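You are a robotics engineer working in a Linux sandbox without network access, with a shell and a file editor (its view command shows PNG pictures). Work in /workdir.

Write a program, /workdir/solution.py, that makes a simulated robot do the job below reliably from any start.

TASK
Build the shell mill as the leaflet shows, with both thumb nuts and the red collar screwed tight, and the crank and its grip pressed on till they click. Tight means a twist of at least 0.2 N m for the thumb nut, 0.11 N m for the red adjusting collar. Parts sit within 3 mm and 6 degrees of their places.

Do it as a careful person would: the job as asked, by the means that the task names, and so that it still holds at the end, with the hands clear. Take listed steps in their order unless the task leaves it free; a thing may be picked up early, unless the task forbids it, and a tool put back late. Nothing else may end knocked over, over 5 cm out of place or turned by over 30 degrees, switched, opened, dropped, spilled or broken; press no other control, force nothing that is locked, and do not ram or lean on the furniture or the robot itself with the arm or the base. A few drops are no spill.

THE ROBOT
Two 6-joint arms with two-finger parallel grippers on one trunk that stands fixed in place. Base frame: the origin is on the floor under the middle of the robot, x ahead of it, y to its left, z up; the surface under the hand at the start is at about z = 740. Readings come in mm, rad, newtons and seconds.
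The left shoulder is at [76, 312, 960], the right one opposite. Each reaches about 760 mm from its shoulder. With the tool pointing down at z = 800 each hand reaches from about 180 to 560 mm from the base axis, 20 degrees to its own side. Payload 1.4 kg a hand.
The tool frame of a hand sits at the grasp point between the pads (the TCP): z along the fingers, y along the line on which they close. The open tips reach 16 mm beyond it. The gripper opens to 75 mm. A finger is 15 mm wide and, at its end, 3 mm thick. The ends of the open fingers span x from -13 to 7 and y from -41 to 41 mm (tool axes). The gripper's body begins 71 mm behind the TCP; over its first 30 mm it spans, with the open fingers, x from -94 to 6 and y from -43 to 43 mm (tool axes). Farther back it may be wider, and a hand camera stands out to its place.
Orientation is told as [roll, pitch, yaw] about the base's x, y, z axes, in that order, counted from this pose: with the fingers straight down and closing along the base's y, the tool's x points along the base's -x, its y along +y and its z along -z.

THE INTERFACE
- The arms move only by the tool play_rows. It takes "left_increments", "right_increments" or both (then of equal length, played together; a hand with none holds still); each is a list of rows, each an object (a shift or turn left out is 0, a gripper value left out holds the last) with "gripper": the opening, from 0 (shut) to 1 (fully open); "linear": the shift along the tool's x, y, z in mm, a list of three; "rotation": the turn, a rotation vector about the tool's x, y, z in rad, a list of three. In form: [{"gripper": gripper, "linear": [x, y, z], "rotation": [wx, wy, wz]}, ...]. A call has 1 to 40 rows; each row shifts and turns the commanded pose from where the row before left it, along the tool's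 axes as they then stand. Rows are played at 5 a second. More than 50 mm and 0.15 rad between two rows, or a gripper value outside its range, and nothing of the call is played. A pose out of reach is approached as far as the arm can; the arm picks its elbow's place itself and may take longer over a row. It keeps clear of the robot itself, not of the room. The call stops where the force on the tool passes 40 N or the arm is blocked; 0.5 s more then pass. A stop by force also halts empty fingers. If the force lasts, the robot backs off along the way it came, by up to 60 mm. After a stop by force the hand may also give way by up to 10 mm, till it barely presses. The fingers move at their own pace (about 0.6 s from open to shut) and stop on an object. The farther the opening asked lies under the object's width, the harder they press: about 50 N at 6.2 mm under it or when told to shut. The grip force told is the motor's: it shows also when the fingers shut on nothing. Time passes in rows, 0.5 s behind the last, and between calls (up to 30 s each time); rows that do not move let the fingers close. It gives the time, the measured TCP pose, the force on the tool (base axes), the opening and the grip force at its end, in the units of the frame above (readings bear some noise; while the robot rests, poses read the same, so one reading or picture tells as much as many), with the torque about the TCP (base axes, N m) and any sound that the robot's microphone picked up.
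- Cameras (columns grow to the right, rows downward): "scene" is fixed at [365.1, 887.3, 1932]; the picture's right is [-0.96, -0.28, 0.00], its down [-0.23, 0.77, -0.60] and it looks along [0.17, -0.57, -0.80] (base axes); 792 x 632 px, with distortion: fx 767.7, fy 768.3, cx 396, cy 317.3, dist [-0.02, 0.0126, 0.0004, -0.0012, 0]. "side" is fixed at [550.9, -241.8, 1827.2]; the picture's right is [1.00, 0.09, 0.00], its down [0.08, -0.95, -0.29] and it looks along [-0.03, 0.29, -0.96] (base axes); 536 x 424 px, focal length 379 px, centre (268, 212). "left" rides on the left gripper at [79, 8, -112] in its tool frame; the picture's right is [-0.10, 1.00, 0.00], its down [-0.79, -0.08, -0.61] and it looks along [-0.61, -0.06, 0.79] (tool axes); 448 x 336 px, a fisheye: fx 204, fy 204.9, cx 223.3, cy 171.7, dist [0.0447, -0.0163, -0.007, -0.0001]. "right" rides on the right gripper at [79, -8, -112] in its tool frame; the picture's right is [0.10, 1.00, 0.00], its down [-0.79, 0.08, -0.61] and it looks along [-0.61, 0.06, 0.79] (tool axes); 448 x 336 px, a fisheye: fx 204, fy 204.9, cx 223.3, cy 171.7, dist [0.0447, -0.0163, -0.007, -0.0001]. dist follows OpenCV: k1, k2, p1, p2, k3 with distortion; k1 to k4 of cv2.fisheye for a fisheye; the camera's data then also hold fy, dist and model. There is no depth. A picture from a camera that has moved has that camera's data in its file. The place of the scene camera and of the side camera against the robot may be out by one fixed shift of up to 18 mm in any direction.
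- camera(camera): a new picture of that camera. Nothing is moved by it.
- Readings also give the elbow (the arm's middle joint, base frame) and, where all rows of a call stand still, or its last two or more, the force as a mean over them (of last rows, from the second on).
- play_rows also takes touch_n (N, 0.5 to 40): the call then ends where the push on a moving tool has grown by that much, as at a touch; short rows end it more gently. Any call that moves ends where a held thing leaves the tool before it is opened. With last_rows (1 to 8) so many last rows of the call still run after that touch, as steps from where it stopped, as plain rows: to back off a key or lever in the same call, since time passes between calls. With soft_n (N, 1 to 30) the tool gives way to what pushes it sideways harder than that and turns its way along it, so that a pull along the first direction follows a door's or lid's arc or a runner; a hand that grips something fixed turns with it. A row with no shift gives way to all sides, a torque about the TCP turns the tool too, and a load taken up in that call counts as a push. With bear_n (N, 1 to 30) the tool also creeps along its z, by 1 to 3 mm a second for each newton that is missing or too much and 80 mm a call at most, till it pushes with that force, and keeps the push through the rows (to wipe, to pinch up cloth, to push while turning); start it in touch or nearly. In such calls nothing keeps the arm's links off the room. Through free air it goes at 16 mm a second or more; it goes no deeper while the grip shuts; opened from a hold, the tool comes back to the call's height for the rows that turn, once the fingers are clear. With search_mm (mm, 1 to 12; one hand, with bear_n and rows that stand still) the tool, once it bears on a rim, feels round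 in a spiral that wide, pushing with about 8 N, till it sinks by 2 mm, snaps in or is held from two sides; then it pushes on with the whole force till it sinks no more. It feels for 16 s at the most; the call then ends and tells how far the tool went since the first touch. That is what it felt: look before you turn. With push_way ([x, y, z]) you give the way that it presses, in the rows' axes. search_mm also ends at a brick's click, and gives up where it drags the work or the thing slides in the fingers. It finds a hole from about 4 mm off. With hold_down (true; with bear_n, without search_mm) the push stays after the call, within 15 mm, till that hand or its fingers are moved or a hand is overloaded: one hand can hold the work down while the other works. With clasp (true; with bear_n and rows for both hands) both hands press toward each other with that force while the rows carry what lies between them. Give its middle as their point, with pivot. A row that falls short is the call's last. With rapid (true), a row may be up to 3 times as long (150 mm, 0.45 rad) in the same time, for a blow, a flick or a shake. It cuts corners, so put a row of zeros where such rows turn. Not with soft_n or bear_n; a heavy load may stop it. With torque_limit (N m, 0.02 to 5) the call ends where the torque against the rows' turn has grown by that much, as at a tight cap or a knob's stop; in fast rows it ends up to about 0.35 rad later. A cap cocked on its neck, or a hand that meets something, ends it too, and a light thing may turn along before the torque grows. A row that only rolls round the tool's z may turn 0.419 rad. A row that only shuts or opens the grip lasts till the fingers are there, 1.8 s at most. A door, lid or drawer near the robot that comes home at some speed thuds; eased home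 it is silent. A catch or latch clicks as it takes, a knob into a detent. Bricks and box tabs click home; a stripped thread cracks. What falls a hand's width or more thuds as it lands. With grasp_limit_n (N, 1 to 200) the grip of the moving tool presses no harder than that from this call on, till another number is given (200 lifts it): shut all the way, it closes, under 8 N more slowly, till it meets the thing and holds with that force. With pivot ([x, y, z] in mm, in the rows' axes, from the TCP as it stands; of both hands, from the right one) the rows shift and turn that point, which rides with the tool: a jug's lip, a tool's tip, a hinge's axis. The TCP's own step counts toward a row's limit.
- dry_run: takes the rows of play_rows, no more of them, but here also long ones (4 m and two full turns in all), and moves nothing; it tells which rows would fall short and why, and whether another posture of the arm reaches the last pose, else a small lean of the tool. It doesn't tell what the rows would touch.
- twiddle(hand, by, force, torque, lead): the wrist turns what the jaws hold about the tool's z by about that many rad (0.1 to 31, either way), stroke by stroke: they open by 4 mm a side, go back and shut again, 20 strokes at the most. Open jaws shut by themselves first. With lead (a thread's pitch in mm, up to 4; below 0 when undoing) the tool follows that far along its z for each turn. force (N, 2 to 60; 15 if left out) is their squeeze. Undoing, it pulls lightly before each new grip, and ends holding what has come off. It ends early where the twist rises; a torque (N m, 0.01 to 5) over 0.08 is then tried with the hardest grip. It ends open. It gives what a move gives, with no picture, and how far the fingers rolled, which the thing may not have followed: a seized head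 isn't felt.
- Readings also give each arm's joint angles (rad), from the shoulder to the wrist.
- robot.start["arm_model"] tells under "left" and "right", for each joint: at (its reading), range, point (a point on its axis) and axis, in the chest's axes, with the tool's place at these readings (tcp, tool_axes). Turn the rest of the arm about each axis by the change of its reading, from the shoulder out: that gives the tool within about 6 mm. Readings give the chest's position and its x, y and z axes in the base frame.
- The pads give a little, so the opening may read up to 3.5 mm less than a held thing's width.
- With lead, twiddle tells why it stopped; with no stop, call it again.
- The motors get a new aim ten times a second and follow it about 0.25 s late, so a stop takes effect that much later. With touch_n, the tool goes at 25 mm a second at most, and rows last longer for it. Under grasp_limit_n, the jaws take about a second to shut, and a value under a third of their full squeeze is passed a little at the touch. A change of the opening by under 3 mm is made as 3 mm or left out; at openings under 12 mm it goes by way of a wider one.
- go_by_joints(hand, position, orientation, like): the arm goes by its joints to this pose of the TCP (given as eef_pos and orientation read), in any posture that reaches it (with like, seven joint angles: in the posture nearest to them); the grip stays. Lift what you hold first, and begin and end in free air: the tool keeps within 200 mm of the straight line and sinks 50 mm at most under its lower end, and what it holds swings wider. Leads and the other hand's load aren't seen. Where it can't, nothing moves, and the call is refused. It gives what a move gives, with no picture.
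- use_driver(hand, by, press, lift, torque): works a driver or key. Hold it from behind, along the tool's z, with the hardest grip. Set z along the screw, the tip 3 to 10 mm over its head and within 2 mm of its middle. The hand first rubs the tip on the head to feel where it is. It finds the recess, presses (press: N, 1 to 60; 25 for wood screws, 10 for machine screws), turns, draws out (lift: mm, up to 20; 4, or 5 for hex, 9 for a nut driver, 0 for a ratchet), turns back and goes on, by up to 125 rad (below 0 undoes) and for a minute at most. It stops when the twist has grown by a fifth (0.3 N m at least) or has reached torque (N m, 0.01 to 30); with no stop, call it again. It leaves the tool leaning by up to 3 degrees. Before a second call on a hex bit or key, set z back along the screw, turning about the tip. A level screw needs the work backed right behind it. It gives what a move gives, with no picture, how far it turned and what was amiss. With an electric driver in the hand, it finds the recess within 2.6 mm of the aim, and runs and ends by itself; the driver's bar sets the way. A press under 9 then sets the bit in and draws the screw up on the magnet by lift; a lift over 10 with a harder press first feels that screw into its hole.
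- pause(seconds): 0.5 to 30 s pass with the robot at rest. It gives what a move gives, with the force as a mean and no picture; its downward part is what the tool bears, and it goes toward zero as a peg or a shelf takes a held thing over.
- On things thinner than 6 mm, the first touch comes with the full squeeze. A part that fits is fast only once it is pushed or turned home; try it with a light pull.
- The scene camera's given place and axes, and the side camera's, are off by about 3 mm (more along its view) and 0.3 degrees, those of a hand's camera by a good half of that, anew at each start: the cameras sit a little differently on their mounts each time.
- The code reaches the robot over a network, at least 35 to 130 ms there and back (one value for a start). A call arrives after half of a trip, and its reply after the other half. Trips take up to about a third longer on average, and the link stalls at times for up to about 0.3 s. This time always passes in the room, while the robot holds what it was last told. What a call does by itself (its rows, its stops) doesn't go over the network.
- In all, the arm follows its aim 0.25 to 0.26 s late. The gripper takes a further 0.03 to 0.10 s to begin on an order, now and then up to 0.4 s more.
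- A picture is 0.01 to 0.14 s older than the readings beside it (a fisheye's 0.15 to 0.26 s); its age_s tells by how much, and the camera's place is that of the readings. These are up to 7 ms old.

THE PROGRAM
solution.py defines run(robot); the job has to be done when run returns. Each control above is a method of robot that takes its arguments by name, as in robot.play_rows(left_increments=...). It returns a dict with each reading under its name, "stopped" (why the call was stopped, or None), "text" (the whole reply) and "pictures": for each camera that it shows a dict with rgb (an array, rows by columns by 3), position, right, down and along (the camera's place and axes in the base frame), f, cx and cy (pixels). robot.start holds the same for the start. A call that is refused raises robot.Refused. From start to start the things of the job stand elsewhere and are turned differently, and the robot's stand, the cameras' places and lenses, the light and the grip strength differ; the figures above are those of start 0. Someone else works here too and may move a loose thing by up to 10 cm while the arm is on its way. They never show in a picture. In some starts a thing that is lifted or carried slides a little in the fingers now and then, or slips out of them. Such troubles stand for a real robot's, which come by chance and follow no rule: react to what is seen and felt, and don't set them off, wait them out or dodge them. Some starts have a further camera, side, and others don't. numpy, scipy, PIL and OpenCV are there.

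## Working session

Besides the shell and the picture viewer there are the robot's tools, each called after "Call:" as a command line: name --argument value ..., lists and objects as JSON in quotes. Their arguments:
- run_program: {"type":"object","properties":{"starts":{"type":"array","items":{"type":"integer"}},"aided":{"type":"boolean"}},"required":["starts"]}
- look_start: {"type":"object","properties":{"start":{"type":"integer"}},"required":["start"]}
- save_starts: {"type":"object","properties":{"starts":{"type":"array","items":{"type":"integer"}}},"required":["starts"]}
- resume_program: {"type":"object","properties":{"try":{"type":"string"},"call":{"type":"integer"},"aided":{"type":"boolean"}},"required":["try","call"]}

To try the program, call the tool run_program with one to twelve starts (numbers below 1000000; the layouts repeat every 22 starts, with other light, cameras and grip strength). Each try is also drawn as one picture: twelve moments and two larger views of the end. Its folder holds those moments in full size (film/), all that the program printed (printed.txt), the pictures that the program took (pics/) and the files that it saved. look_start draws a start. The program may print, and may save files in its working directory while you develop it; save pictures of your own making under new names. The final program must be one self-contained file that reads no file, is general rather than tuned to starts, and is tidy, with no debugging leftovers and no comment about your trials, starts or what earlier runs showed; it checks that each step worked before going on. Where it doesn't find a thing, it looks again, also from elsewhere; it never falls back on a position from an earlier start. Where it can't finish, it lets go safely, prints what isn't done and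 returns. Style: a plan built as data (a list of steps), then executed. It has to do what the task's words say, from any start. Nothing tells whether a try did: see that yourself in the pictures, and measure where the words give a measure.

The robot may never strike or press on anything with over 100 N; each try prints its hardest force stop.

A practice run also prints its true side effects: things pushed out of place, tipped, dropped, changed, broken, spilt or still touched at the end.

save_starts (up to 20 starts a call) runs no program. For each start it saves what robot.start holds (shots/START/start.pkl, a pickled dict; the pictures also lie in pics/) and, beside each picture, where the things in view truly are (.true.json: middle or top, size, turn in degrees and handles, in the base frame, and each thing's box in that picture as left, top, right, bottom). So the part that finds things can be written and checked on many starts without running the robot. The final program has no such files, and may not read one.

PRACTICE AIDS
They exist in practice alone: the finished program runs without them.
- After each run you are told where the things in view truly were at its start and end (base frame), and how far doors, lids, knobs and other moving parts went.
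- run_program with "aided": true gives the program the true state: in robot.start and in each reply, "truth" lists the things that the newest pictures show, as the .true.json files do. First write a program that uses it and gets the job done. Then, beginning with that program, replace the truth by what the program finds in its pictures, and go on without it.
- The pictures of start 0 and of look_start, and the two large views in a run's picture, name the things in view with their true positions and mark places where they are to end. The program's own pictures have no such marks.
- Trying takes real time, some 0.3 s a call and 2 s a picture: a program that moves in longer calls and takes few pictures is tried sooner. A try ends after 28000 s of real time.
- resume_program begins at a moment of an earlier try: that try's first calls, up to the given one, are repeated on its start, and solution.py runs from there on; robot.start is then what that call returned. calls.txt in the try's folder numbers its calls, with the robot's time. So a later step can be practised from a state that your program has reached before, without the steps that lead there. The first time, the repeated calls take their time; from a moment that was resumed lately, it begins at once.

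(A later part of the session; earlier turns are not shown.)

```bash
cd /workdir && cat src/sight.py src/find.py
```

```text
# ---------------------------------------------------------------- matching shapes to pictures

class Sight:
    """The edges of a placed shape that a view shows."""

    def __init__(self, view, shape, place, blockers=(), spacing=2.5):
        self.view, self.middle, eye = view, apply(place, shape.middle), view.pose[:3, 3]
        self.range = norm(self.middle - eye)
        self.scale = self.range / view.focal[0]
        points, ways = shape.edges(apply(inverse(place), eye), spacing * self.scale)
        points, ways = apply(place, points), ways @ place[:3, :3].T
        uv, slopes = view.slopes(points)
        keep = np.flatnonzero(view.shows(uv))
        keep = keep[unhidden(eye, points[keep], blockers)]
        self.share = len(keep) / max(len(points), 1)
        self.points, self.uv, self.slopes = points[keep], uv[keep], slopes[keep]
        self.normals = unit(np.einsum("nij,nj->ni", self.slopes, ways[keep])[:, ::-1] * [1, -1])

    @cached_property
    def flow(self):
        """How each pixel moves with a turn and a shift of the shape (n x 2 x 6)."""
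        return np.concatenate([np.cross((self.points - self.middle)[:, None], self.slopes), self.slopes], 2)

    @cached_property
    def floor(self):
        """The covariance of what no number of edge points can settle: errors of shape, light and lens."""
        size = max(norm(self.uv.std(0)), 1.0)
        ray = unit(self.middle - self.view.pose[:3, 3])
        return block_diag(np.eye(3) * (0.25 / size) ** 2,
                          np.eye(3) * (0.08 + 0.15 * self.scale) ** 2 + np.outer(ray, ray) * (0.3 * self.range / size) ** 2)

    def gather(self, move, reach):
        """Finds the picture's edges near where the shape's lie after a move."""
        self.rows = np.einsum("ni,nij->nj", self.normals, self.flow)
        offsets, self.strengths = self.view.edge_marks(self.uv + self.flow @ move, self.normals, reach)
        self.offsets = offsets + (self.rows @ move)[:, None]

    def weigh(self, move, blur):
        """What the edges near a move tell about the move, in information form."""
        odds = self.strengths * np.exp(-0.5 * ((self.offsets - (self.rows @ move)[:, None]) / blur) ** 2)
        total = odds.sum(1)
        self.support = np.minimum(total, 1).mean()
        weighted = self.rows.T * total / (total + 0.3) / (0.3 + blur) ** 2
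        weight, pull = weighted @ self.rows, weighted @ (dot(odds, self.offsets) / (total + 1e-9))
        damping = np.linalg.inv(np.eye(6) + weight @ self.floor)
        return damping @ weight, damping @ pull


def unhidden(eye, points, blockers):
    """Which points the eye sees past the blockers, given as (shape, pose)."""
    seen, reach, rays = np.ones(len(points), bool), norm(points - eye), unit(points - eye)
    if len(points) and len(blockers):
        middles = np.array([place[:3, :3] @ shape.middle + place[:3, 3] for shape, place in blockers]) - eye
        radii = np.array([shape.radius for shape, _ in blockers])
        along = rays @ middles.T
        nearest = np.clip(along, 0, reach[:, None])
        near = dot(middles, middles) - nearest * (2 * along - nearest) < radii ** 2
        for index in np.flatnonzero(near.any(0)):
            (shape, place), tested = blockers[index], np.flatnonzero(near[:, index] & seen)
            depth = shape.cast((eye - place[:3, 3]) @ place[:3, :3], rays[tested] @ place[:3, :3])[0]
            seen[tested] = depth > reach[tested] - 1.5
    return seen


def refine(views, shape, place, things, doubt):
    """Fits a shape's pose to views whose cameras are taken as right; gives the pose and its support."""
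    blockers, cov, support = [(thing.shape, thing.pose) for thing in things], np.diag(doubt ** 2), 0.0
    for blurs in ((1.8, 1.4, 1.1), (1.1, 0.8, 0.7, 0.7)):
        sights = [sight for view in views if len((sight := Sight(view, shape, place, blockers + view.hands)).uv) > 7]
        if not sights:
            break
        move = np.zeros(6)
        for sight in sights:
            sight.gather(move, 4.0)
        for blur in blurs:
            weight, pull = (sum(terms) for terms in zip(*(sight.weigh(move, blur) for sight in sights)))
            move = cov @ np.linalg.solve(np.eye(6) + weight @ cov, pull)
        place = shifted(turned(place, move[:3], sights[0].middle), move[3:])
        support = np.average([sight.support for sight in sights], weights=[len(sight.uv) for sight in sights])
    return place, support


def root_of(cov):
    values, vectors = np.linalg.eigh(cov)
    return vectors * np.sqrt(np.maximum(values, 0))


def anneal(score, sway, blurs, random, crowd=500):
    """The best standard-normal numbers by a score; one unit of each moves the pixels by its sway."""
    draws = random.normal(size=(crowd * (6 if sway.max() > 8 else 2), len(sway))) * 1.3
    draws[0] = 0
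    for blur in blurs:
        best = draws[np.argsort(0.003 * dot(draws, draws) - score(draws.astype(np.float32), blur))[:30]]
        steps = random.normal(size=(crowd, len(sway))) / np.sqrt(4 + 2 * (sway / blur) ** 2)
        draws = np.vstack([best, best[(random.random(crowd) ** 2 * 30).astype(int)] + steps])
    return best[0]


class FixedCamera(Body):
    """A camera in the room; like an arm, it tells its pose and how that follows from the errors."""

    def __init__(self, belief, name, picture):
        super().__init__(belief, name, None, View(name, picture).told)
        self.doubt(tilt=0.5, yaw=0.5, level=12.0, height=12.0)

    @property
    def camera(self):
        return self.pose

    def motion(self, point, lens=True):
        return super().motion(point)


class World:
    """The arms, the cameras and the things on the bench, kept up to date from pictures."""

    def __init__(self, robot, names):
        self.robot, self.belief, self.random = robot, Belief(), np.random.default_rng(0)
        self.arms = {hand: Arm(robot, self.belief, hand) for hand in SIDE}
        self.cameras = {name: self.arms.get(name) or FixedCamera(self.belief, name, picture)
                        for name, picture in robot.start["pictures"].items()}
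        self.mill, self.plank = Body(self.belief, "base", MILL), Body(self.belief, "board", PLANK)
        self.parts = {name: Body(self.belief, name, KINDS[name.split()[-1]]) for name in names}
        self.leaflet = [-160.0, -120.0], [260.0, 115.0]

    @property
    def things(self):
        return [body for body in (self.mill, *self.parts.values()) if body.known]

    def other(self, arm):
        return next(each for each in self.arms.values() if each is not arm)

    def floor(self, points):
        """The height of the table, the board or the mill's foot plate under points."""
        flat = apply(inverse(self.mill.pose), points)[..., :2]
        on_board, on_plate = (np.all((flat > low) & (flat < high), -1) for low, high in (BOARD, PLATE))
        return self.mill.pose[2, 3] + BOARD_THICKNESS * (on_board - 1.0) + PLATE_THICKNESS * on_plate

    def open_air(self, points):
        """How far points lie over the bench and short of the leaflet."""
        x, y, z = np.moveaxis(apply(inverse(self.mill.pose), points), -1, 0)
        return np.minimum(points[..., 2] - self.floor(points), np.interp(y, *self.leaflet) + LEAFLET_LEAN * z - x)

    def hands(self):
        return [each for arm in self.arms.values() for each in arm.hand_at(arm.tool)]

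    def sight(self, view, body):
        view.pose = self.cameras[view.name].camera
        others = [(thing.shape, thing.pose) for thing in self.things if thing is not body]
        return Sight(view, body.shape, body.pose, others + self.hands())

    def snap(self, name):
        time.sleep(0.3)
        view = View(name, self.robot.camera(camera=name)["pictures"][name])
        if name in self.arms:
            self.arms[name].moved([self.arms[name].motors_at(view.told @ inverse(self.arms[name].mount))])
        view.pose, view.hands = self.cameras[name].camera, self.hands()
        return view

    def lock(self, view, bodies, least=0.25):
        """Fits bodies and the camera to a view together; gives the sights, each with its support by the picture."""
        belief, camera, change = self.belief, self.cameras[view.name], np.zeros(len(self.belief.cov))
        for breadth in (1.0, 0.35, 0.12, 0.0):
            sights = {body: sight for body in bodies if len((sight := self.sight(view, body)).uv) > 7}
            if not sights:
                belief.nudge(-change)
                return {}
            link = np.vstack([body.motion(s.middle) - camera.motion(s.middle, lens=True) for body, s in sights.items()])
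            cov = link @ belief.cov @ link.T
            move, travel = self.rough_move(view, list(sights.values()), root_of(cov) * breadth)
            if travel < 3.0:
                break
            step = belief.cov @ link.T @ np.linalg.solve(cov + 1e-9 * np.diag(np.diag(cov) + 1e-6), move)
            belief.nudge(step)
            change += step
        belief.nudge(-change)
        made = link @ change
        for sight, own in zip(sights.values(), move.reshape(-1, 6)):
            sight.gather(own, 4.0)
        for blur in (1.5, 1.1, 0.8, 0.6, 0.6):
            weights, pulls = zip(*(sight.weigh(own, blur) for sight, own in zip(sights.values(), move.reshape(-1, 6))))
            trusted = np.repeat([sight.support > least for sight in sights.values()], 6)
            weight = block_diag(*weights) * trusted
            pull = np.concatenate(pulls) * trusted + weight @ made
            move = cov @ np.linalg.solve(np.eye(len(cov)) + weight @ cov, pull) - made
        belief.fuse(link, weight, pull)
        view.pose = camera.camera
        return sights

    def rough_move(self, view, sights, root):
        """Searches the moves that the doubts allow; gives the best one and how many pixels it spans."""
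        flow = np.concatenate([sight.flow @ own for sight, own in zip(sights, np.split(root, len(sights)))])
        pick = self.random.permutation(len(flow))[:250]
        uv, normals = (np.vstack(c)[pick].astype(np.float32) for c in zip(*((s.uv, s.normals) for s in sights)))
        across = np.einsum("ni,nij->nj", normals, flow[pick])
        _, sway, ways = np.linalg.svd(across / math.sqrt(len(pick)), full_matrices=False)
        if sway[0] < 0.8:
            return np.zeros(len(root)), 0.0
        sway, ways = sway[sway > 0.3][:7], ways[sway > 0.3][:7]
        flow = (flow[pick] @ ways.T).reshape(-1, len(sway)).T.astype(np.float32)

        def score(draws, blur):
            return view.edge_score(uv + (draws @ flow).reshape(len(draws), -1, 2), normals, blur).mean(1)

        best = anneal(score, sway, [b for b in np.repeat(BLURS, 2) if b < 1.6 * sway[0]], self.random)
        return root @ (best @ ways), norm(best * sway)

    def in_view(self, view, body):
        middle = apply(inverse(view.pose), body.middle)
        size = body.shape.radius / norm(middle) * view.focal[0]
        return size > 8 and view.shows(view.pixels(middle), -size / 2)

    def look(self, name, skip=()):
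        """Takes a picture and places the camera by the things that are known to stand still."""
        view = self.snap(name)
        marks = [body for body in self.things if not body.holder and body not in skip and self.in_view(view, body)]
        view.sights = self.lock(view, [self.plank] + marks)
        return view

    def find_mill(self, view):
        """Searches a view for the mill's base on its board; gives how well it fits and its pose."""
        best = pose(position=[520.0, 0.0, 749.0])
        for span, step, yaws, blur in ((220, 5.0, range(-12, 13, 6), 5.0), (25, 2.0, range(-4, 5), 2.5),
                                       (5, 0.5, np.arange(-1, 1.1, 0.25), 2.5)):
            line = np.arange(-span, span + 0.1, step)
            shifts, found = np.array(list(itertools.product(line, line, [0.0]))), []
            for yaw in yaws:
                place = best @ pose(yawed(yaw * DEGREE))
                scores = 0.0
                for kind, worth in ((MILL, 1.0), (PLANK, 0.3)):
                    sight = Sight(view, kind.shape, place, spacing=10.0)
                    if len(sight.uv):
                        uv = view.project(sight.points + shifts[:, None])
                        scores = scores + worth * (view.edge_score(uv, sight.normals, blur) * view.shows(uv)).mean(1)
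                found.append((np.max(scores), shifted(place, shifts[np.argmax(scores)])))
            fit, best = max(found, key=lambda each: each[0])
        return fit, best



# ---------------------------------------------------------------- finding loose parts

# Mean and spread of log(red / green), log(blue / green) and log(green), counted from the board's colour.
PAINTS = {
    "board": ((0.0, 0.0, 0.0), (0.04, 0.045, 0.18)),
    "table": ((0.13, -0.13, -0.28), (0.05, 0.08, 0.18)),
    "wood": ((0.18, -0.2, -0.45), (0.09, 0.11, 0.45)),
    "steel": ((-0.05, 0.12, -0.4), (0.11, 0.18, 0.5)),
    "grey": ((-0.16, 0.31, -0.3), (0.07, 0.09, 0.35)),
    "white": ((-0.16, 0.28, 0.35), (0.08, 0.1, 0.3)),
    "brass": ((0.14, -0.72, -0.45), (0.12, 0.24, 0.5)),
    "yellow": ((-0.01, -0.5, 0.05), (0.06, 0.2, 0.3)),
    "orange": ((0.45, -0.36, -0.35), (0.12, 0.16, 0.4)),
    "red": ((0.8, 0.12, -0.8), (0.2, 0.12, 0.4)),
    "green": ((-0.68, -0.1, -0.7), (0.25, 0.09, 0.45)),
    "blue": ((-0.35, 0.65, -0.8), (0.15, 0.2, 0.4)),
}
PAINT = {name: index for index, name in enumerate(PAINTS)}
BENCH = np.array([[-276.0, -600.0], [260.0, 560.0]])
COMPASS = np.array([swung(swung(*np.eye(3)[:2], 2.39996 * k)[0], UP, math.asin(k / 60))[0] for k in np.arange(-59.5, 60)])
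EDGE_SAMPLES, PAINT_SAMPLES = 44, 16


def lattice(low, high, step):
    """Points of a level grid, as an array of rows by columns by 3."""
    x, y = np.meshgrid(*(np.arange(a, b + 0.1, step) for a, b in zip(low, high)), indexing="ij")
    return np.stack([x, y, 0 * x], -1)


def sample(image, uv, layer=()):
    rows, columns = image.shape[-2:]
    return image[(*layer, *(np.clip(uv[..., k] + 0.5, 0, end - 1).astype(np.int32) for k, end in ((1, rows), (0, columns))))]


@cache
def aspects(shape):
    """For each direction of the compass: points on edges, points a little along these, and painted points."""
    points, paints, count = [], [], np.arange(300)
    for direction in COMPASS:
        eye = shape.middle + 300 * direction
        edges, ways = shape.edges(eye, 1.5)
        disc = swung(*np.linalg.svd(direction[None])[2][1:], 2.39996 * count)[0] * np.sqrt(count / 300)[:, None]
        rays = unit(shape.middle + shape.radius * disc - eye)
        depth, solid = shape.cast(eye, rays)
        hits = np.flatnonzero(np.isfinite(depth))
        hits = hits[np.linspace(0, len(hits) - 1, PAINT_SAMPLES).astype(int)]
        pick = np.linspace(0, len(edges) - 1, EDGE_SAMPLES).astype(int)
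        points.append(np.vstack([edges[pick], edges[pick] + ways[pick], eye + rays[hits] * depth[hits, None]]))
        paints.append([PAINT[shape.solids[index].paint] for index in solid[hits]])
    return np.array(points, np.float32), np.array(paints)


@dataclass
class Offer:
    """A pose in which a shape may lie."""
    score: float
    shape: Shape
    place: np.ndarray
    doubts: dict

    def meets(self, other):
        return (self.shape.distance(apply(inverse(self.place) @ other.place, other.shape.skin)) < 3).mean() > 0.05


class Chart:
    """A view with the odds of each paint at each pixel, and the pixels that nothing known covers."""

    def __init__(self, world, view):
        self.view, eye = view, view.pose[:3, 3]
        pixels = lattice((0, 0), np.array(view.rgb.shape[:2]) - 1, 2)[..., 1::-1] + 0.5
        self.rays = view.rays(pixels) @ view.pose[:3, :3].T
        self.open = view.shows(pixels)
        for shape, place in view.hands + [(thing.shape, thing.pose) for thing in world.things]:
            self.cover(shape, place)
        shades = np.log(cv2.GaussianBlur(view.rgb.astype(np.float32), (0, 0), 0.7) + 12)
        uv = view.project(apply(world.mill.pose, lattice(*BOARD, 20).reshape(-1, 3)))
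        uv = uv[sample(self.free, uv)]
        if len(uv):
            shades -= np.median(sample(shades.transpose(2, 0, 1), uv, [slice(None)]), 1)
        tints = shades @ np.array([[1, 0, 0], [-1, -1, 1], [0, 1, 0]], np.float32)
        odds = np.array([np.exp(-0.5 * (((tints - np.float32(mean)) / np.float32(spread)) ** 2).sum(-1)) / math.prod(spread)
                         for mean, spread in PAINTS.values()])
        self.paints = (255 * odds / (odds + 0.5 * (odds[0] + odds[1]) + 4)).astype(np.uint8)
        angle, strength = view.edges
        strength = np.clip(strength / 20 - 0.3, 0, 1) * self.free
        total, *aligned = (cv2.GaussianBlur(strength * part, (0, 0), 5) for part in (1, np.cos(2 * angle), np.sin(2 * angle)))
        self.busy = total - 0.75 * np.hypot(*aligned)

    def cover(self, shape, place):
        eye = apply(inverse(place), self.view.pose[:3, 3])
        self.open[self.open] = np.isinf(shape.cast(eye, self.rays[self.open] @ place[:3, :3])[0])
        self.free = cv2.erode(self.open.repeat(2, 0).repeat(2, 1).astype(np.uint8), np.ones((5, 5))) > 0


class Finder:
    """Finds loose parts in several views by their paint and their edges."""

    def __init__(self, world, views):
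        self.world, self.charts = world, [Chart(world, view) for view in views]
        self.grid = apply(world.mill.pose, lattice(*BENCH, 4))
        self.grid[..., 2] = world.floor(self.grid) + 12
        self.pixels = [view.project(self.grid) for view in views]
        self.nearness = [(300 / norm(self.grid - view.pose[:3, 3])) ** 4 for view in views]
        pale = self.from_above([chart.paints[[PAINT["grey"], PAINT["white"]]].max(0) / 255 for chart in self.charts], 1e-3)
        pale = cv2.morphologyEx((pale > 0.5).astype(np.uint8), cv2.MORPH_CLOSE, np.ones((5, 9)))
        _, labels, stats, _ = cv2.connectedComponentsWithStats(cv2.morphologyEx(pale, cv2.MORPH_OPEN, np.ones((9, 19))))
        self.clutter = (labels > 0) & (stats[labels, cv2.CC_STAT_AREA] > 400)

    def leaflet(self):
        """Along the mill's y: how far behind the mill the table is free."""
        x, y = (np.arange(low, high + 0.1, 4) for low, high in BENCH.T)
        behind = np.where(self.clutter & (x[:, None] > BOARD[1, 0]) & (y > -300), x[:, None], x[-1]).min(0)
        return y, cv2.erode(behind[None], np.ones((1, 11)))[0] - 4

    def weights(self):
        return np.array([sample(chart.free, uv) for chart, uv in zip(self.charts, self.pixels)]) * self.nearness

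    def from_above(self, images, caution=0.2):
        """One image for each chart, merged into a map of the bench."""
        weights = self.weights()
        return (weights * [sample(image, uv) for image, uv in zip(images, self.pixels)]).sum(0) / (weights.sum(0) + caution)

    def spots(self, shape, count=3):
        """The places on the bench that look most like a shape, each with the charts that show it best."""
        painted = self.from_above([chart.paints[PAINT[shape.solids[0].paint]] / 255 for chart in self.charts])
        busy = self.from_above([chart.busy for chart in self.charts]) * (1 - cv2.dilate(self.clutter * 1.0, np.ones((13, 13))))
        heat = cv2.GaussianBlur((painted + 0.03) * busy, (0, 0), shape.radius / 10, borderType=cv2.BORDER_CONSTANT)
        for _ in range(count):
            spot = self.grid.reshape(-1, 3)[heat.argmax()]
            near = norm(self.grid - spot) < 0.7 * shape.radius + 16
            heat[near] = 0
            yield spot, [self.charts[index] for index in np.argsort(-self.weights()[:, near].sum(1))[:3]]

    def lay(self, shape, rest, numbers):
        """Poses on the bench for rows of x, y, yaw and a tilt that counts only across a step."""
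        places = pose(yawed(numbers[:, 2]) @ rest, numbers[:, :3] * [1, 1, 0]) @ pose(position=-shape.middle)
        skin = shape.skin[::1 + len(shape.skin) // 70]
        points = apply(places, skin)
        heights = self.world.floor(points)
        slope = ((heights.mean(1, keepdims=True) - heights)[..., None] * points).mean(1).round(3) * [1, 1, 0]
        downhill = np.sign(slope) * (abs(slope) == abs(slope).max(1, keepdims=True))
        rotations = turn(np.cross(UP, downhill) * numbers[:, 3:]) @ places[:, :3, :3]
        places = pose(rotations, numbers[:, :3] * [1, 1, 0]) @ pose(position=-shape.middle)
        points = apply(places, skin)
        return shifted(places, UP * (self.world.floor(points) - points[..., 2]).max(1, keepdims=True))

    @staticmethod
    def score(shape, places, charts, blur):
        """How well the charts back each of these poses."""
        (points, paints), sums, counts = aspects(shape), 0.0, 0.3
        for chart in charts:
            view = chart.view
            aspect = ((apply(inverse(places), [view.pose[:3, 3]])[:, 0] - shape.middle) @ COMPASS.T).argmax(1)
            local = (inverse(view.pose) @ places).astype(np.float32)
            uv = view.pixels(points[aspect] @ local[:, :3, :3].transpose(0, 2, 1) + local[:, None, :3, 3])
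            edges, ahead, painted = np.split(uv, [EDGE_SAMPLES, 2 * EDGE_SAMPLES], 1)
            signs = (view.edge_score(edges, (ahead - edges)[..., ::-1] * [1, -1], blur),
                     sample(chart.paints, painted, [paints[aspect]]) / 255)
            free = sample(chart.free, edges), sample(chart.free, painted)
            sums = sums + np.array([(sign * shown).mean(1) for sign, shown in zip(signs, free)])
            counts = counts + np.array([shown.mean(1) for shown in free])
        edges, paint = sums / counts
        return (edges + 0.02 * blur) * (paint + 0.5)

    def search(self, shape, rest, spot, charts, crowd):
        """The score and the pose of the best fit near a spot, for a shape that lies on one of its sides."""
        random = self.world.random
        numbers = random.normal([*spot[:2], 0, 0.2], [2 + 0.22 * shape.radius] * 2 + [9, 0.35],
                                (int(crowd * (2 + shape.radius / 8)), 4))
        for blur in (5.0, 2.5, 2.5, 2.5, 1.2, 1.2)[int(shape.radius < 25):]:
            places = self.lay(shape, rest, numbers)
            scores = self.score(shape, places, charts, blur)
            best = numbers[np.argsort(-scores)[:crowd // 5]]
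            steps = random.normal(size=(crowd, 4)) * [1, 1, 2 / shape.radius, 2 / shape.radius] * blur * 0.6
            numbers = np.vstack([best, best[(random.random(crowd) ** 2 * len(best)).astype(int)] + steps])
        return scores.max(), places[scores.argmax()]

    def offer(self, shape, place, charts):
        outline = apply(place, shape.middle + (shape.skin - shape.middle) * (1 + 3 / shape.radius))
        loose = np.ptp(self.world.floor(outline)) > 1 or abs(place[2, 2]) < 0.9
        doubts = dict(tilt=5.0, height=1.5) if loose else dict(tilt=0.3, height=0.2)
        place, support = refine([chart.view for chart in charts], shape, place, self.world.things,
                                spreads(yaw=6.0, level=3.0, **doubts))
        score = (self.score(shape, place[None], charts, 1.2)[0] + support) / 2
        return Offer(score * (0.95 + 0.05 * place[2, 2]), shape, place, doubts)

    def offers(self, kind, count):
        """The best fit of a kind at each of its likeliest spots."""
        tries = [(self.search(kind.shape, rest, spot, charts, 50), rest, spot, charts)
                 for spot, charts in self.spots(kind.shape, count) for rest in kind.rests]
        bar = 0.6 * max(score for (score, _), *_ in tries)
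        for (score, place), rest, spot, charts in tries:
            if score > bar:
                yield self.offer(kind.shape, place, charts)
                yield self.offer(kind.shape, self.search(kind.shape, rest, spot, charts, 120)[1], charts)

    def share_out(self, bodies, count, least):
        """Gives each body a site of its own, so that together they fit best."""
        offers = [offer for kind in dict.fromkeys(body.kind for body in bodies) for offer in self.offers(kind, count)]
        sites, best, scores = [], {}, np.zeros((len(bodies), len(offers) + len(bodies)))
        for offer in sorted(offers, key=lambda offer: -offer.score):
            site = next((index for index, first in enumerate(sites) if first.meets(offer)), len(sites))
            if site == len(sites):
                sites.append(offer)
            for row, body in enumerate(bodies):
                if body.shape is offer.shape:
                    scores[row, site] = best.setdefault((row, site), offer).score
        for row, site in zip(*linear_sum_assignment(-np.maximum(scores, 0.22))):
            body = bodies[row]
            body.score = scores[row, site]
            if body.score > least:
                body.put(best[row, site].place, level=1.5, yaw=120 / body.shape.radius, **best[row, site].doubts)
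                for chart in self.charts:
                    chart.cover(body.shape, body.pose)

    def find(self, bodies):
        """Places the large parts first, and among these the clearest first, as each find hides false leads."""
        for radius, count, least in ((30, 4, 0.46), (0, 5, 0.46), (0, 5, 0.36), (0, 5, 0.22)):
            self.share_out([body for body in bodies if not body.known and body.shape.radius > radius], count, least)
```

```bash
cd /workdir && cat src/plan.py
```

```text
# ---------------------------------------------------------------- keeping clear, paths and viewpoints

PLATFORM = np.array([160.0, 435.0, 840.0])
AMPLE = 25.0
LINK_RADII = np.array([12, 12, 12, 17, 36, 42, 42, 45, 36, 36, 36, 45], float)
HAND_RADII = np.array([14, 25, 36, 40] * 2, float)


def link_balls(hand, points, axes, tool):
    """Centres of the balls that cover the camera on its bar, the wrist and the forearm."""
    y = 8.0 * SIDE[hand]
    near = apply(tool, [(10, y / 2, -120), (35, y, -120), (60, y, -120), (84, y, -118), (-44, 0, -120), (-44, 0, -165)])
    elbow, wrist = points[..., 2:3, :], points[..., 3:4, :]
    motor = points[..., 4:5, :] + 50 * SIDE[hand] * axes[..., 4:5, :]
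    return np.concatenate([near, motor, wrist + (elbow - wrist) * np.linspace(0, 1, 5)[:, None]], -2)


def hand_distance(points, gap):
    """How far points in the tool's frame lie from the fingers and the palm."""
    beside = np.column_stack([points[:, 0], abs(points[:, 1]) - gap / 2, points[:, 2]])
    return np.minimum(FINGER.shape.distance(beside), PALM.solids[0].distance(points) - 3)


def strain(arm, joints):
    """A cost that grows as joints near their ends or the arm nears its full length."""
    motors = joints - arm.error["offset"]
    spare = np.minimum(np.minimum(motors - JOINT_LOW, JOINT_HIGH - motors).min(-1), 1.35 - abs(motors[..., 4] - 1.57))
    spare = np.minimum(spare - 0.07, motors[..., 2] - FORE_ANGLE - 0.3)
    return np.where(spare > 0, 2 * np.clip(1 - spare / 0.35, 0, 1) ** 2, np.inf)


class Space:
    """What one arm has to keep clear of, as things stand now."""

    def __init__(self, world, arm, skip=(), other_joints=None):
        self.world, self.arm, other = world, arm, world.other(arm)
        self.held = arm.held if arm.held not in skip else None
        points = np.vstack([apply(body.pose, body.shape.skin) for body in world.things
                            if body not in skip and body is not arm.held])
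        cells = (points // 14) @ [1.0, 1e3, 1e6]
        self.points = points[np.argsort(cells)]
        _, self.firsts, self.counts = np.unique(np.sort(cells), return_index=True, return_counts=True)
        self.centres = (self.points[self.firsts] // 14 + 0.5) * 14
        self.tree = KDTree(points)
        hand = [(x, s * (other.gap / 2 + y), z) for s in (-1, 1)
                for x, y, z in ((0, 0, 5), (-12, 3, -18), (-25, 12, -55), (-65, 12, -72))]
        frames = other.frames(np.array([other.joints] if other_joints is None else other_joints))
        self.other = np.hstack([link_balls(other.name, *frames), apply(frames[2], hand)]).reshape(-1, 3)
        self.other_radii = np.resize(np.append(LINK_RADII, HAND_RADII), len(self.other))

    def link_room(self, joints):
        """The room round the camera and the arm's links, less the margin that they need."""
        arm = self.arm
        balls = link_balls(arm.name, *arm.frames(joints))
        room = (np.minimum(self.tree.query(balls, distance_upper_bound=80)[0], self.world.open_air(balls) + 3) - LINK_RADII - 5).min(1)
        points, axes, tool = frames_for(arm.name, joints - arm.error["offset"])
        ends = np.concatenate([link_balls(arm.name, points, axes, tool)[:, 3:8], tool[:, None, :3, 3]], 1)
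        sizes = np.append(LINK_RADII[3:8], 30.0)
        platform = norm(np.maximum(np.where([False, True, False], abs(ends), ends) - PLATFORM, 0)) - sizes - 12
        upper = points[:, 1:2] + (points[:, 2:3] - points[:, 1:2]) * np.linspace(-0.25, 1, 6)[:, None]
        own = norm(ends[:, :, None] - upper[:, None]).min(2) - sizes - 55
        apart = (cdist(balls.reshape(-1, 3), self.other) - self.other_radii).min(1).reshape(len(balls), -1) - LINK_RADII - 10
        return np.column_stack([room, platform, own, apart]).min(1)

    def floor_room(self, tools, gaps):
        """The room under the fingers."""
        skin = apply(tools, FINGER_RIM)
        spread = (tools[:, :3, 1] * np.reshape(gaps, (-1, 1)) / 2)[:, None] + tools[:, None, :3, 1] * FINGER_RIM[:, 1:2]
        middle = skin - tools[:, None, :3, 1] * FINGER_RIM[:, 1:2]
        return np.minimum(self.world.open_air(middle + spread), self.world.open_air(middle - spread)).min(1)

    def nearest(self, frames, middle, radius, distance, enough):
        """For each frame, the least distance(points in the frame, its index) of any obstacle point."""
        back, room = inverse(frames), np.full(len(frames), enough)
        index, cell = np.nonzero(cdist(apply(frames, [middle])[:, 0], self.centres) < radius + enough + 12)

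        def measure(points):
            return distance(np.einsum("nij,nj->ni", back[index, :3, :3], points) + back[index, :3, 3], index)

        close = measure(self.centres[cell]) < enough + 12
        counts = self.counts[cell[close]]
        index = np.repeat(index[close], counts)
        members = np.repeat(self.firsts[cell[close]] - np.cumsum(counts) + counts, counts) + np.arange(counts.sum())
        np.minimum.at(room, index, measure(self.points[members]))
        return room

    def room(self, joints, gaps, enough=AMPLE, floor_worth=1.0):
        """The least room round the arm, the hand and what it holds, at each set of joint angles."""
        tools, gaps = self.arm.frames(joints)[2], np.broadcast_to(gaps, len(joints))
        apart = hand_distance(apply(inverse(tools), self.other).reshape(-1, 3), np.repeat(gaps, len(self.other)))
        rooms = [self.link_room(joints), self.floor_room(tools, gaps) * floor_worth,
                 (apart.reshape(len(tools), -1) - self.other_radii).min(1) - 5,
                 self.nearest(tools, (-40, 0, -55), 100, lambda points, index: hand_distance(points, gaps[index]), enough)]
        if self.held:
            shape, places = self.held.shape, tools @ self.held.local
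            rooms += [self.world.open_air(apply(places, shape.skin[::3])).min(1),
                      self.nearest(places, shape.middle, shape.radius, lambda points, _: shape.distance(points), enough)]
        return np.min(rooms, 0)

    def line(self, start, end, pace):
        """Joint angles from start to end that move the hand about pace millimetres each."""
        probes = apply(self.arm.frames(np.linspace(start, end, 5))[2], [(0, 0, 10), (80, 0, -115), (-44, 0, -170)])
        length = max(norm(np.diff(probes, axis=0)).sum(0).max(), 250 * abs(end - start).max())
        return np.linspace(start, end, 2 + int(length / pace))[1:]

    def detours(self, joints):
        """Poses higher up and nearer the shoulder than this one, as joint angles, the nearest first."""
        tool = self.arm.frames(joints)[2]
        inward = unit((SHOULDER[self.arm.name] - tool[:3, 3]) * [1, 1, 0])
        shifts = [UP * up + inward * back for up, back in ((40, 0), (0, 60), (90, 0), (50, 70), (150, 20), (110, 90), (40, 140),
                                                           (215, 30), (190, 110), (250, 90), (130, 190), (250, 190))]
        options = self.arm.joints_at(shifted(tool, np.array(shifts)))
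        return [joints, *options[strain(self.arm, options) < np.inf]]

    def path(self, goal, pace):
        """Joint angles for each row of a clear way to the goal's joint angles, or None."""
        start, gap = self.arm.joints, self.arm.gap
        ends = self.room(np.array([start, goal]), gap)
        tips = self.arm.frames(np.array([start, goal]))[2][:, :3, 3]
        verdicts = {}

        def clear(a, b):
            key = a.tobytes() + b.tobytes()
            if key not in verdicts:
                joints = self.line(a, b, 14.0)
                needed = np.minimum((ends - 2 + 0.1 * cdist(self.arm.frames(joints)[2][:, :3, 3], tips)).min(1), 18)
                verdicts[key] = np.all(self.room(joints, gap, 19.0) > needed)
            return verdicts[key]

        middles = [[]] + [[joints_for(self.arm.name, pose(attitude(0.0, 0.6), (x, y * SIDE[self.arm.name], 1030)))]
                          for x, y in ((380, 300), (400, 150))]
        routes = [[start, a, *middle, b, goal] for a in self.detours(start) for b in self.detours(goal) for middle in middles]
        for route in sorted(routes, key=lambda route: norm(np.diff(route, axis=0)).sum()):
            legs = [(a, b) for a, b in zip(route, route[1:]) if a is not b]
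            if all(clear(a, b) for a, b in legs[:1] + legs[:0:-1]):
                return np.vstack([self.line(a, b, pace) for a, b in legs])
        return None

    def viewpoints(self, points, cost, subject=None):
        """Clear joint angles from which the camera shows the points, the best by cost(eye - points) first."""
        arm, point = self.arm, points.mean(0)
        away = point - SHOULDER[arm.name]
        bearing, rise, distance, aside, dip = (grid.ravel() for grid in np.meshgrid(
            math.atan2(away[1], away[0]) + np.arange(-90, 91, 15) * DEGREE, np.arange(5, 80, 12) * DEGREE,
            [130.0, 155.0, 185.0, 225.0, 280.0, 340.0], [-0.6, 0.0, 0.6], [0.0, 0.27, 0.52]))
        offsets = distance[:, None] * swung(-swung(*np.eye(3)[:2], bearing)[0], UP, rise)[0]
        rotations = attitude(bearing + aside + 0.1 * SIDE[arm.name], 0.913 - rise + dip)
        tools = pose(rotations, point + offsets - rotations @ arm.mount[:3, 3])
        joints = arm.joints_at(tools)
        costs = cost(offsets) + 0.3 * strain(arm, joints) + 0.3 * abs(aside) + 0.1 * abs(joints[:, 5])
        costs[(aside == 0) & (dip == 0)] = np.inf
        order = np.argsort(costs)[:np.isfinite(costs).sum()]
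        clear = (index for batch in np.array_split(order, len(order) // 60 + 1) if len(batch)
                 for index in batch[self.room(joints[batch], arm.gap) > 20])
        blockers = [(body.shape, body.pose) for body in self.world.things if body is not subject and not body.holder]
        blockers += self.world.other(arm).hand_at(self.world.other(arm).tool)

        def total(index):
            camera = tools[index] @ arm.mount
            shown = arm.lens.shows(arm.lens.pixels(apply(inverse(camera), points)), 20)
            return costs[index] - 4 * np.mean(shown & unhidden(camera[:3, 3], points, blockers + arm.hand_at(tools[index])))

        return joints[sorted(itertools.islice(clear, 60), key=total)]


# ---------------------------------------------------------------- choosing grasps

PITCHES = np.union1d(np.arange(-180, 180, 10), np.arange(-35, 70, 10)) * DEGREE
SPARE_GAP = 14.0


class Grasps:
    """All the ways to hold a kind of part; those that differ only by a likeness of the part share a family."""

    def __init__(self, kind):
        rows = [(bite, tool) for bite in kind.bites for tool in bite.tools(
            *(grid.ravel() for grid in np.meshgrid(np.radians(bite.headings), PITCHES)))]
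        self.bites, self.tools = [bite for bite, _ in rows], np.array([tool for _, tool in rows])
        self.widths, self.costs = np.array([(bite.width, bite.cost) for bite in self.bites]).T
        marks = (kind.likenesses[:, None] @ self.tools).reshape(-1, len(rows), 16) @ np.sqrt(np.arange(2.5, 18))
        _, firsts, self.family = np.unique(marks.min(0).round(6), return_index=True, return_inverse=True)
        rooms = np.array([hand_distance(apply(inverse(self.tools[index]), kind.shape.skin), self.widths[index] + 3).min()
                          for index in firsts])
        self.costs[rooms[self.family] < 1.2] = np.inf

    def by_family(self, costs):
        least = np.full(self.family.max() + 1, np.inf)
        np.minimum.at(least, self.family, costs)
        return least


@cache
def grasps_of(kind):
    return Grasps(kind)


@dataclass(eq=False)
class Stop:
    """A pose in which a part is taken or left, the way to it, and from how far off it may slide there."""
    place: np.ndarray
    way: np.ndarray
    slack: float = 0.0
    cost: float = 0.0


@dataclass
class Move:
    """One pick and place: the tool in the part's frame, the part's next pose, and how far short of it to let go."""
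    arm: Arm
    bite: Bite
    grasp: np.ndarray
    place: np.ndarray
    short: float
    last: bool


class Router:
    """Finds the cheapest chain of picks and places that brings a part to one of some goals."""

    def __init__(self, world, body):
        self.world, self.body, self.grasps = world, body, grasps_of(body.kind)
        self.spaces = [Space(world, arm, [body], [world.other(arm).home]) for arm in world.arms.values()]
        self.costs, self.tables, self.shorts = {}, {}, {}

    def rough_costs(self, stop):
        """Rates each arm's grasps at a stop by reach alone."""
        tools = stop.place @ self.grasps.tools
        tried = np.flatnonzero(np.isfinite(self.grasps.costs) & (tools[:, 2, 2] < 0.2) & (abs(tools[:, 2, 1]) < 0.75))
        self.costs[stop] = np.full((2, len(tools)), np.inf)
        for costs, space in zip(self.costs[stop], self.spaces):
            there, before = (space.arm.joints_at(shifted(tools[tried], share * stop.way)) for share in (0, 1))
            twist = 0.3 * (there[:, 4] - 1.57) ** 2 + 0.1 * there[:, 5] ** 2
            total = strain(space.arm, there) + strain(space.arm, before) + np.nan_to_num(twist)
            costs[tried] = total + self.grasps.costs[tried] + stop.cost
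        self.tables[stop] = np.concatenate([self.grasps.by_family(costs) for costs in self.costs[stop]]) + 0.8

    def exact_costs(self, stop):
        """Adds what the lack of room round each grasp costs, and finds how near the stop each one gets."""
        length = norm(stop.way)
        offs = np.array([off for off in (0, 3, 6, 10, 16, 23, 31, 40, 50, 70, 100) if off < length] + [length])
        offs = offs if stop.slack else np.append(offs[:-1:3], length)
        self.shorts[stop] = np.zeros_like(self.costs[stop])
        skin = self.body.shape.skin[::1 + len(self.body.shape.skin) // 400]
        for costs, shorts, space in zip(self.costs[stop], self.shorts[stop], self.spaces):
            tried = np.flatnonzero(np.isfinite(costs))
            for batch in np.array_split(tried, len(tried) // 30 + 1) if len(tried) else ():
                tools = shifted((stop.place @ self.grasps.tools[batch])[:, None], np.outer(offs, stop.way / length)).reshape(-1, 4, 4)
                gaps = np.repeat(np.minimum(self.grasps.widths[batch] + SPARE_GAP, FULL_GAP), len(offs))
                room = space.room(space.arm.joints_at(tools), gaps, 10.0, floor_worth=3.0)
                if not stop.slack:
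                    own = hand_distance(apply(inverse(tools) @ stop.place, skin).reshape(-1, 3), np.repeat(gaps, len(skin)))
                    room = np.minimum(room, 3 * own.reshape(len(tools), -1).min(1))
                room = np.minimum.accumulate(room.reshape(len(batch), -1)[:, ::-1], 1)[:, ::-1]
                extra = np.where((room > 2.0) & (offs <= stop.slack), 6 / np.maximum(room, 1) - 0.6 + offs / 8, np.inf)
                costs[batch] += extra.min(1)
                shorts[batch] = offs[extra.argmin(1)]
        self.tables[stop] = np.concatenate([self.grasps.by_family(costs) for costs in self.costs[stop]])

    def chain(self, layers):
        """The cost of the best chain through one stop of each layer, its stops, and the holds between them."""
        reached, trail = np.zeros(len(layers[0])), []
        tables = [np.array([self.tables[stop] for stop in layer]) for layer in layers]
        for before, after in zip(tables, tables[1:]):
            taken = reached[:, None] + before
            left = taken.min(0) + after
            reached = left.min(1)
            trail.append((left.argmin(1), taken.argmin(0)))
        index, holds = [reached.argmin()], []
        for hold_for, stop_for in reversed(trail):
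            holds.insert(0, hold_for[index[0]])
            index.insert(0, stop_for[holds[0]])
        return reached.min(), [layer[k] for layer, k in zip(layers, index)], holds

    def checked_chain(self, layers):
        for stop in itertools.chain(*layers):
            if stop not in self.tables:
                self.rough_costs(stop)
        for _ in range(25):
            cost, stops, holds = self.chain(layers)
            unchecked = [stop for stop in (stops[0], *stops[::-1]) if stop not in self.shorts]
            if cost == np.inf or not unchecked:
                return cost + 4 * len(holds), stops, holds
            self.exact_costs(unchecked[0])
        return np.inf, [], []

    def first_move(self, start, goals, halts):
        """The first move of the best chain; halts() gives the stops where the part may be put down on the way."""
        best = self.checked_chain([[start], goals])
        between_stops = halts() if best[0] > 13 else []
        for count in (1, 2, 3):
            if between_stops and best[0] > 6 + 7 * count:
                best = min(best, self.checked_chain([[start], *[between_stops] * count, goals]), key=lambda each: each[0])
        cost, stops, holds = best
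        if cost == np.inf:
            raise Setback(f"no grasp brings the {self.body.name} to its place")
        side, family = divmod(holds[0], len(self.tables[start]) // 2)
        take, leave = (np.where(self.grasps.family == family, self.costs[stop][side], np.inf).argmin() for stop in stops[:2])
        place = stops[1].place @ self.grasps.tools[leave] @ inverse(self.grasps.tools[take])
        print(f"  route {self.body.name} cost {cost:.1f} n {len(holds)} checked {len(self.shorts)}")  #DEV
        return Move(self.spaces[side].arm, self.grasps.bites[take], self.grasps.tools[take], place,
                    self.shorts[stops[1]][side, leave], len(holds) == 1)
```

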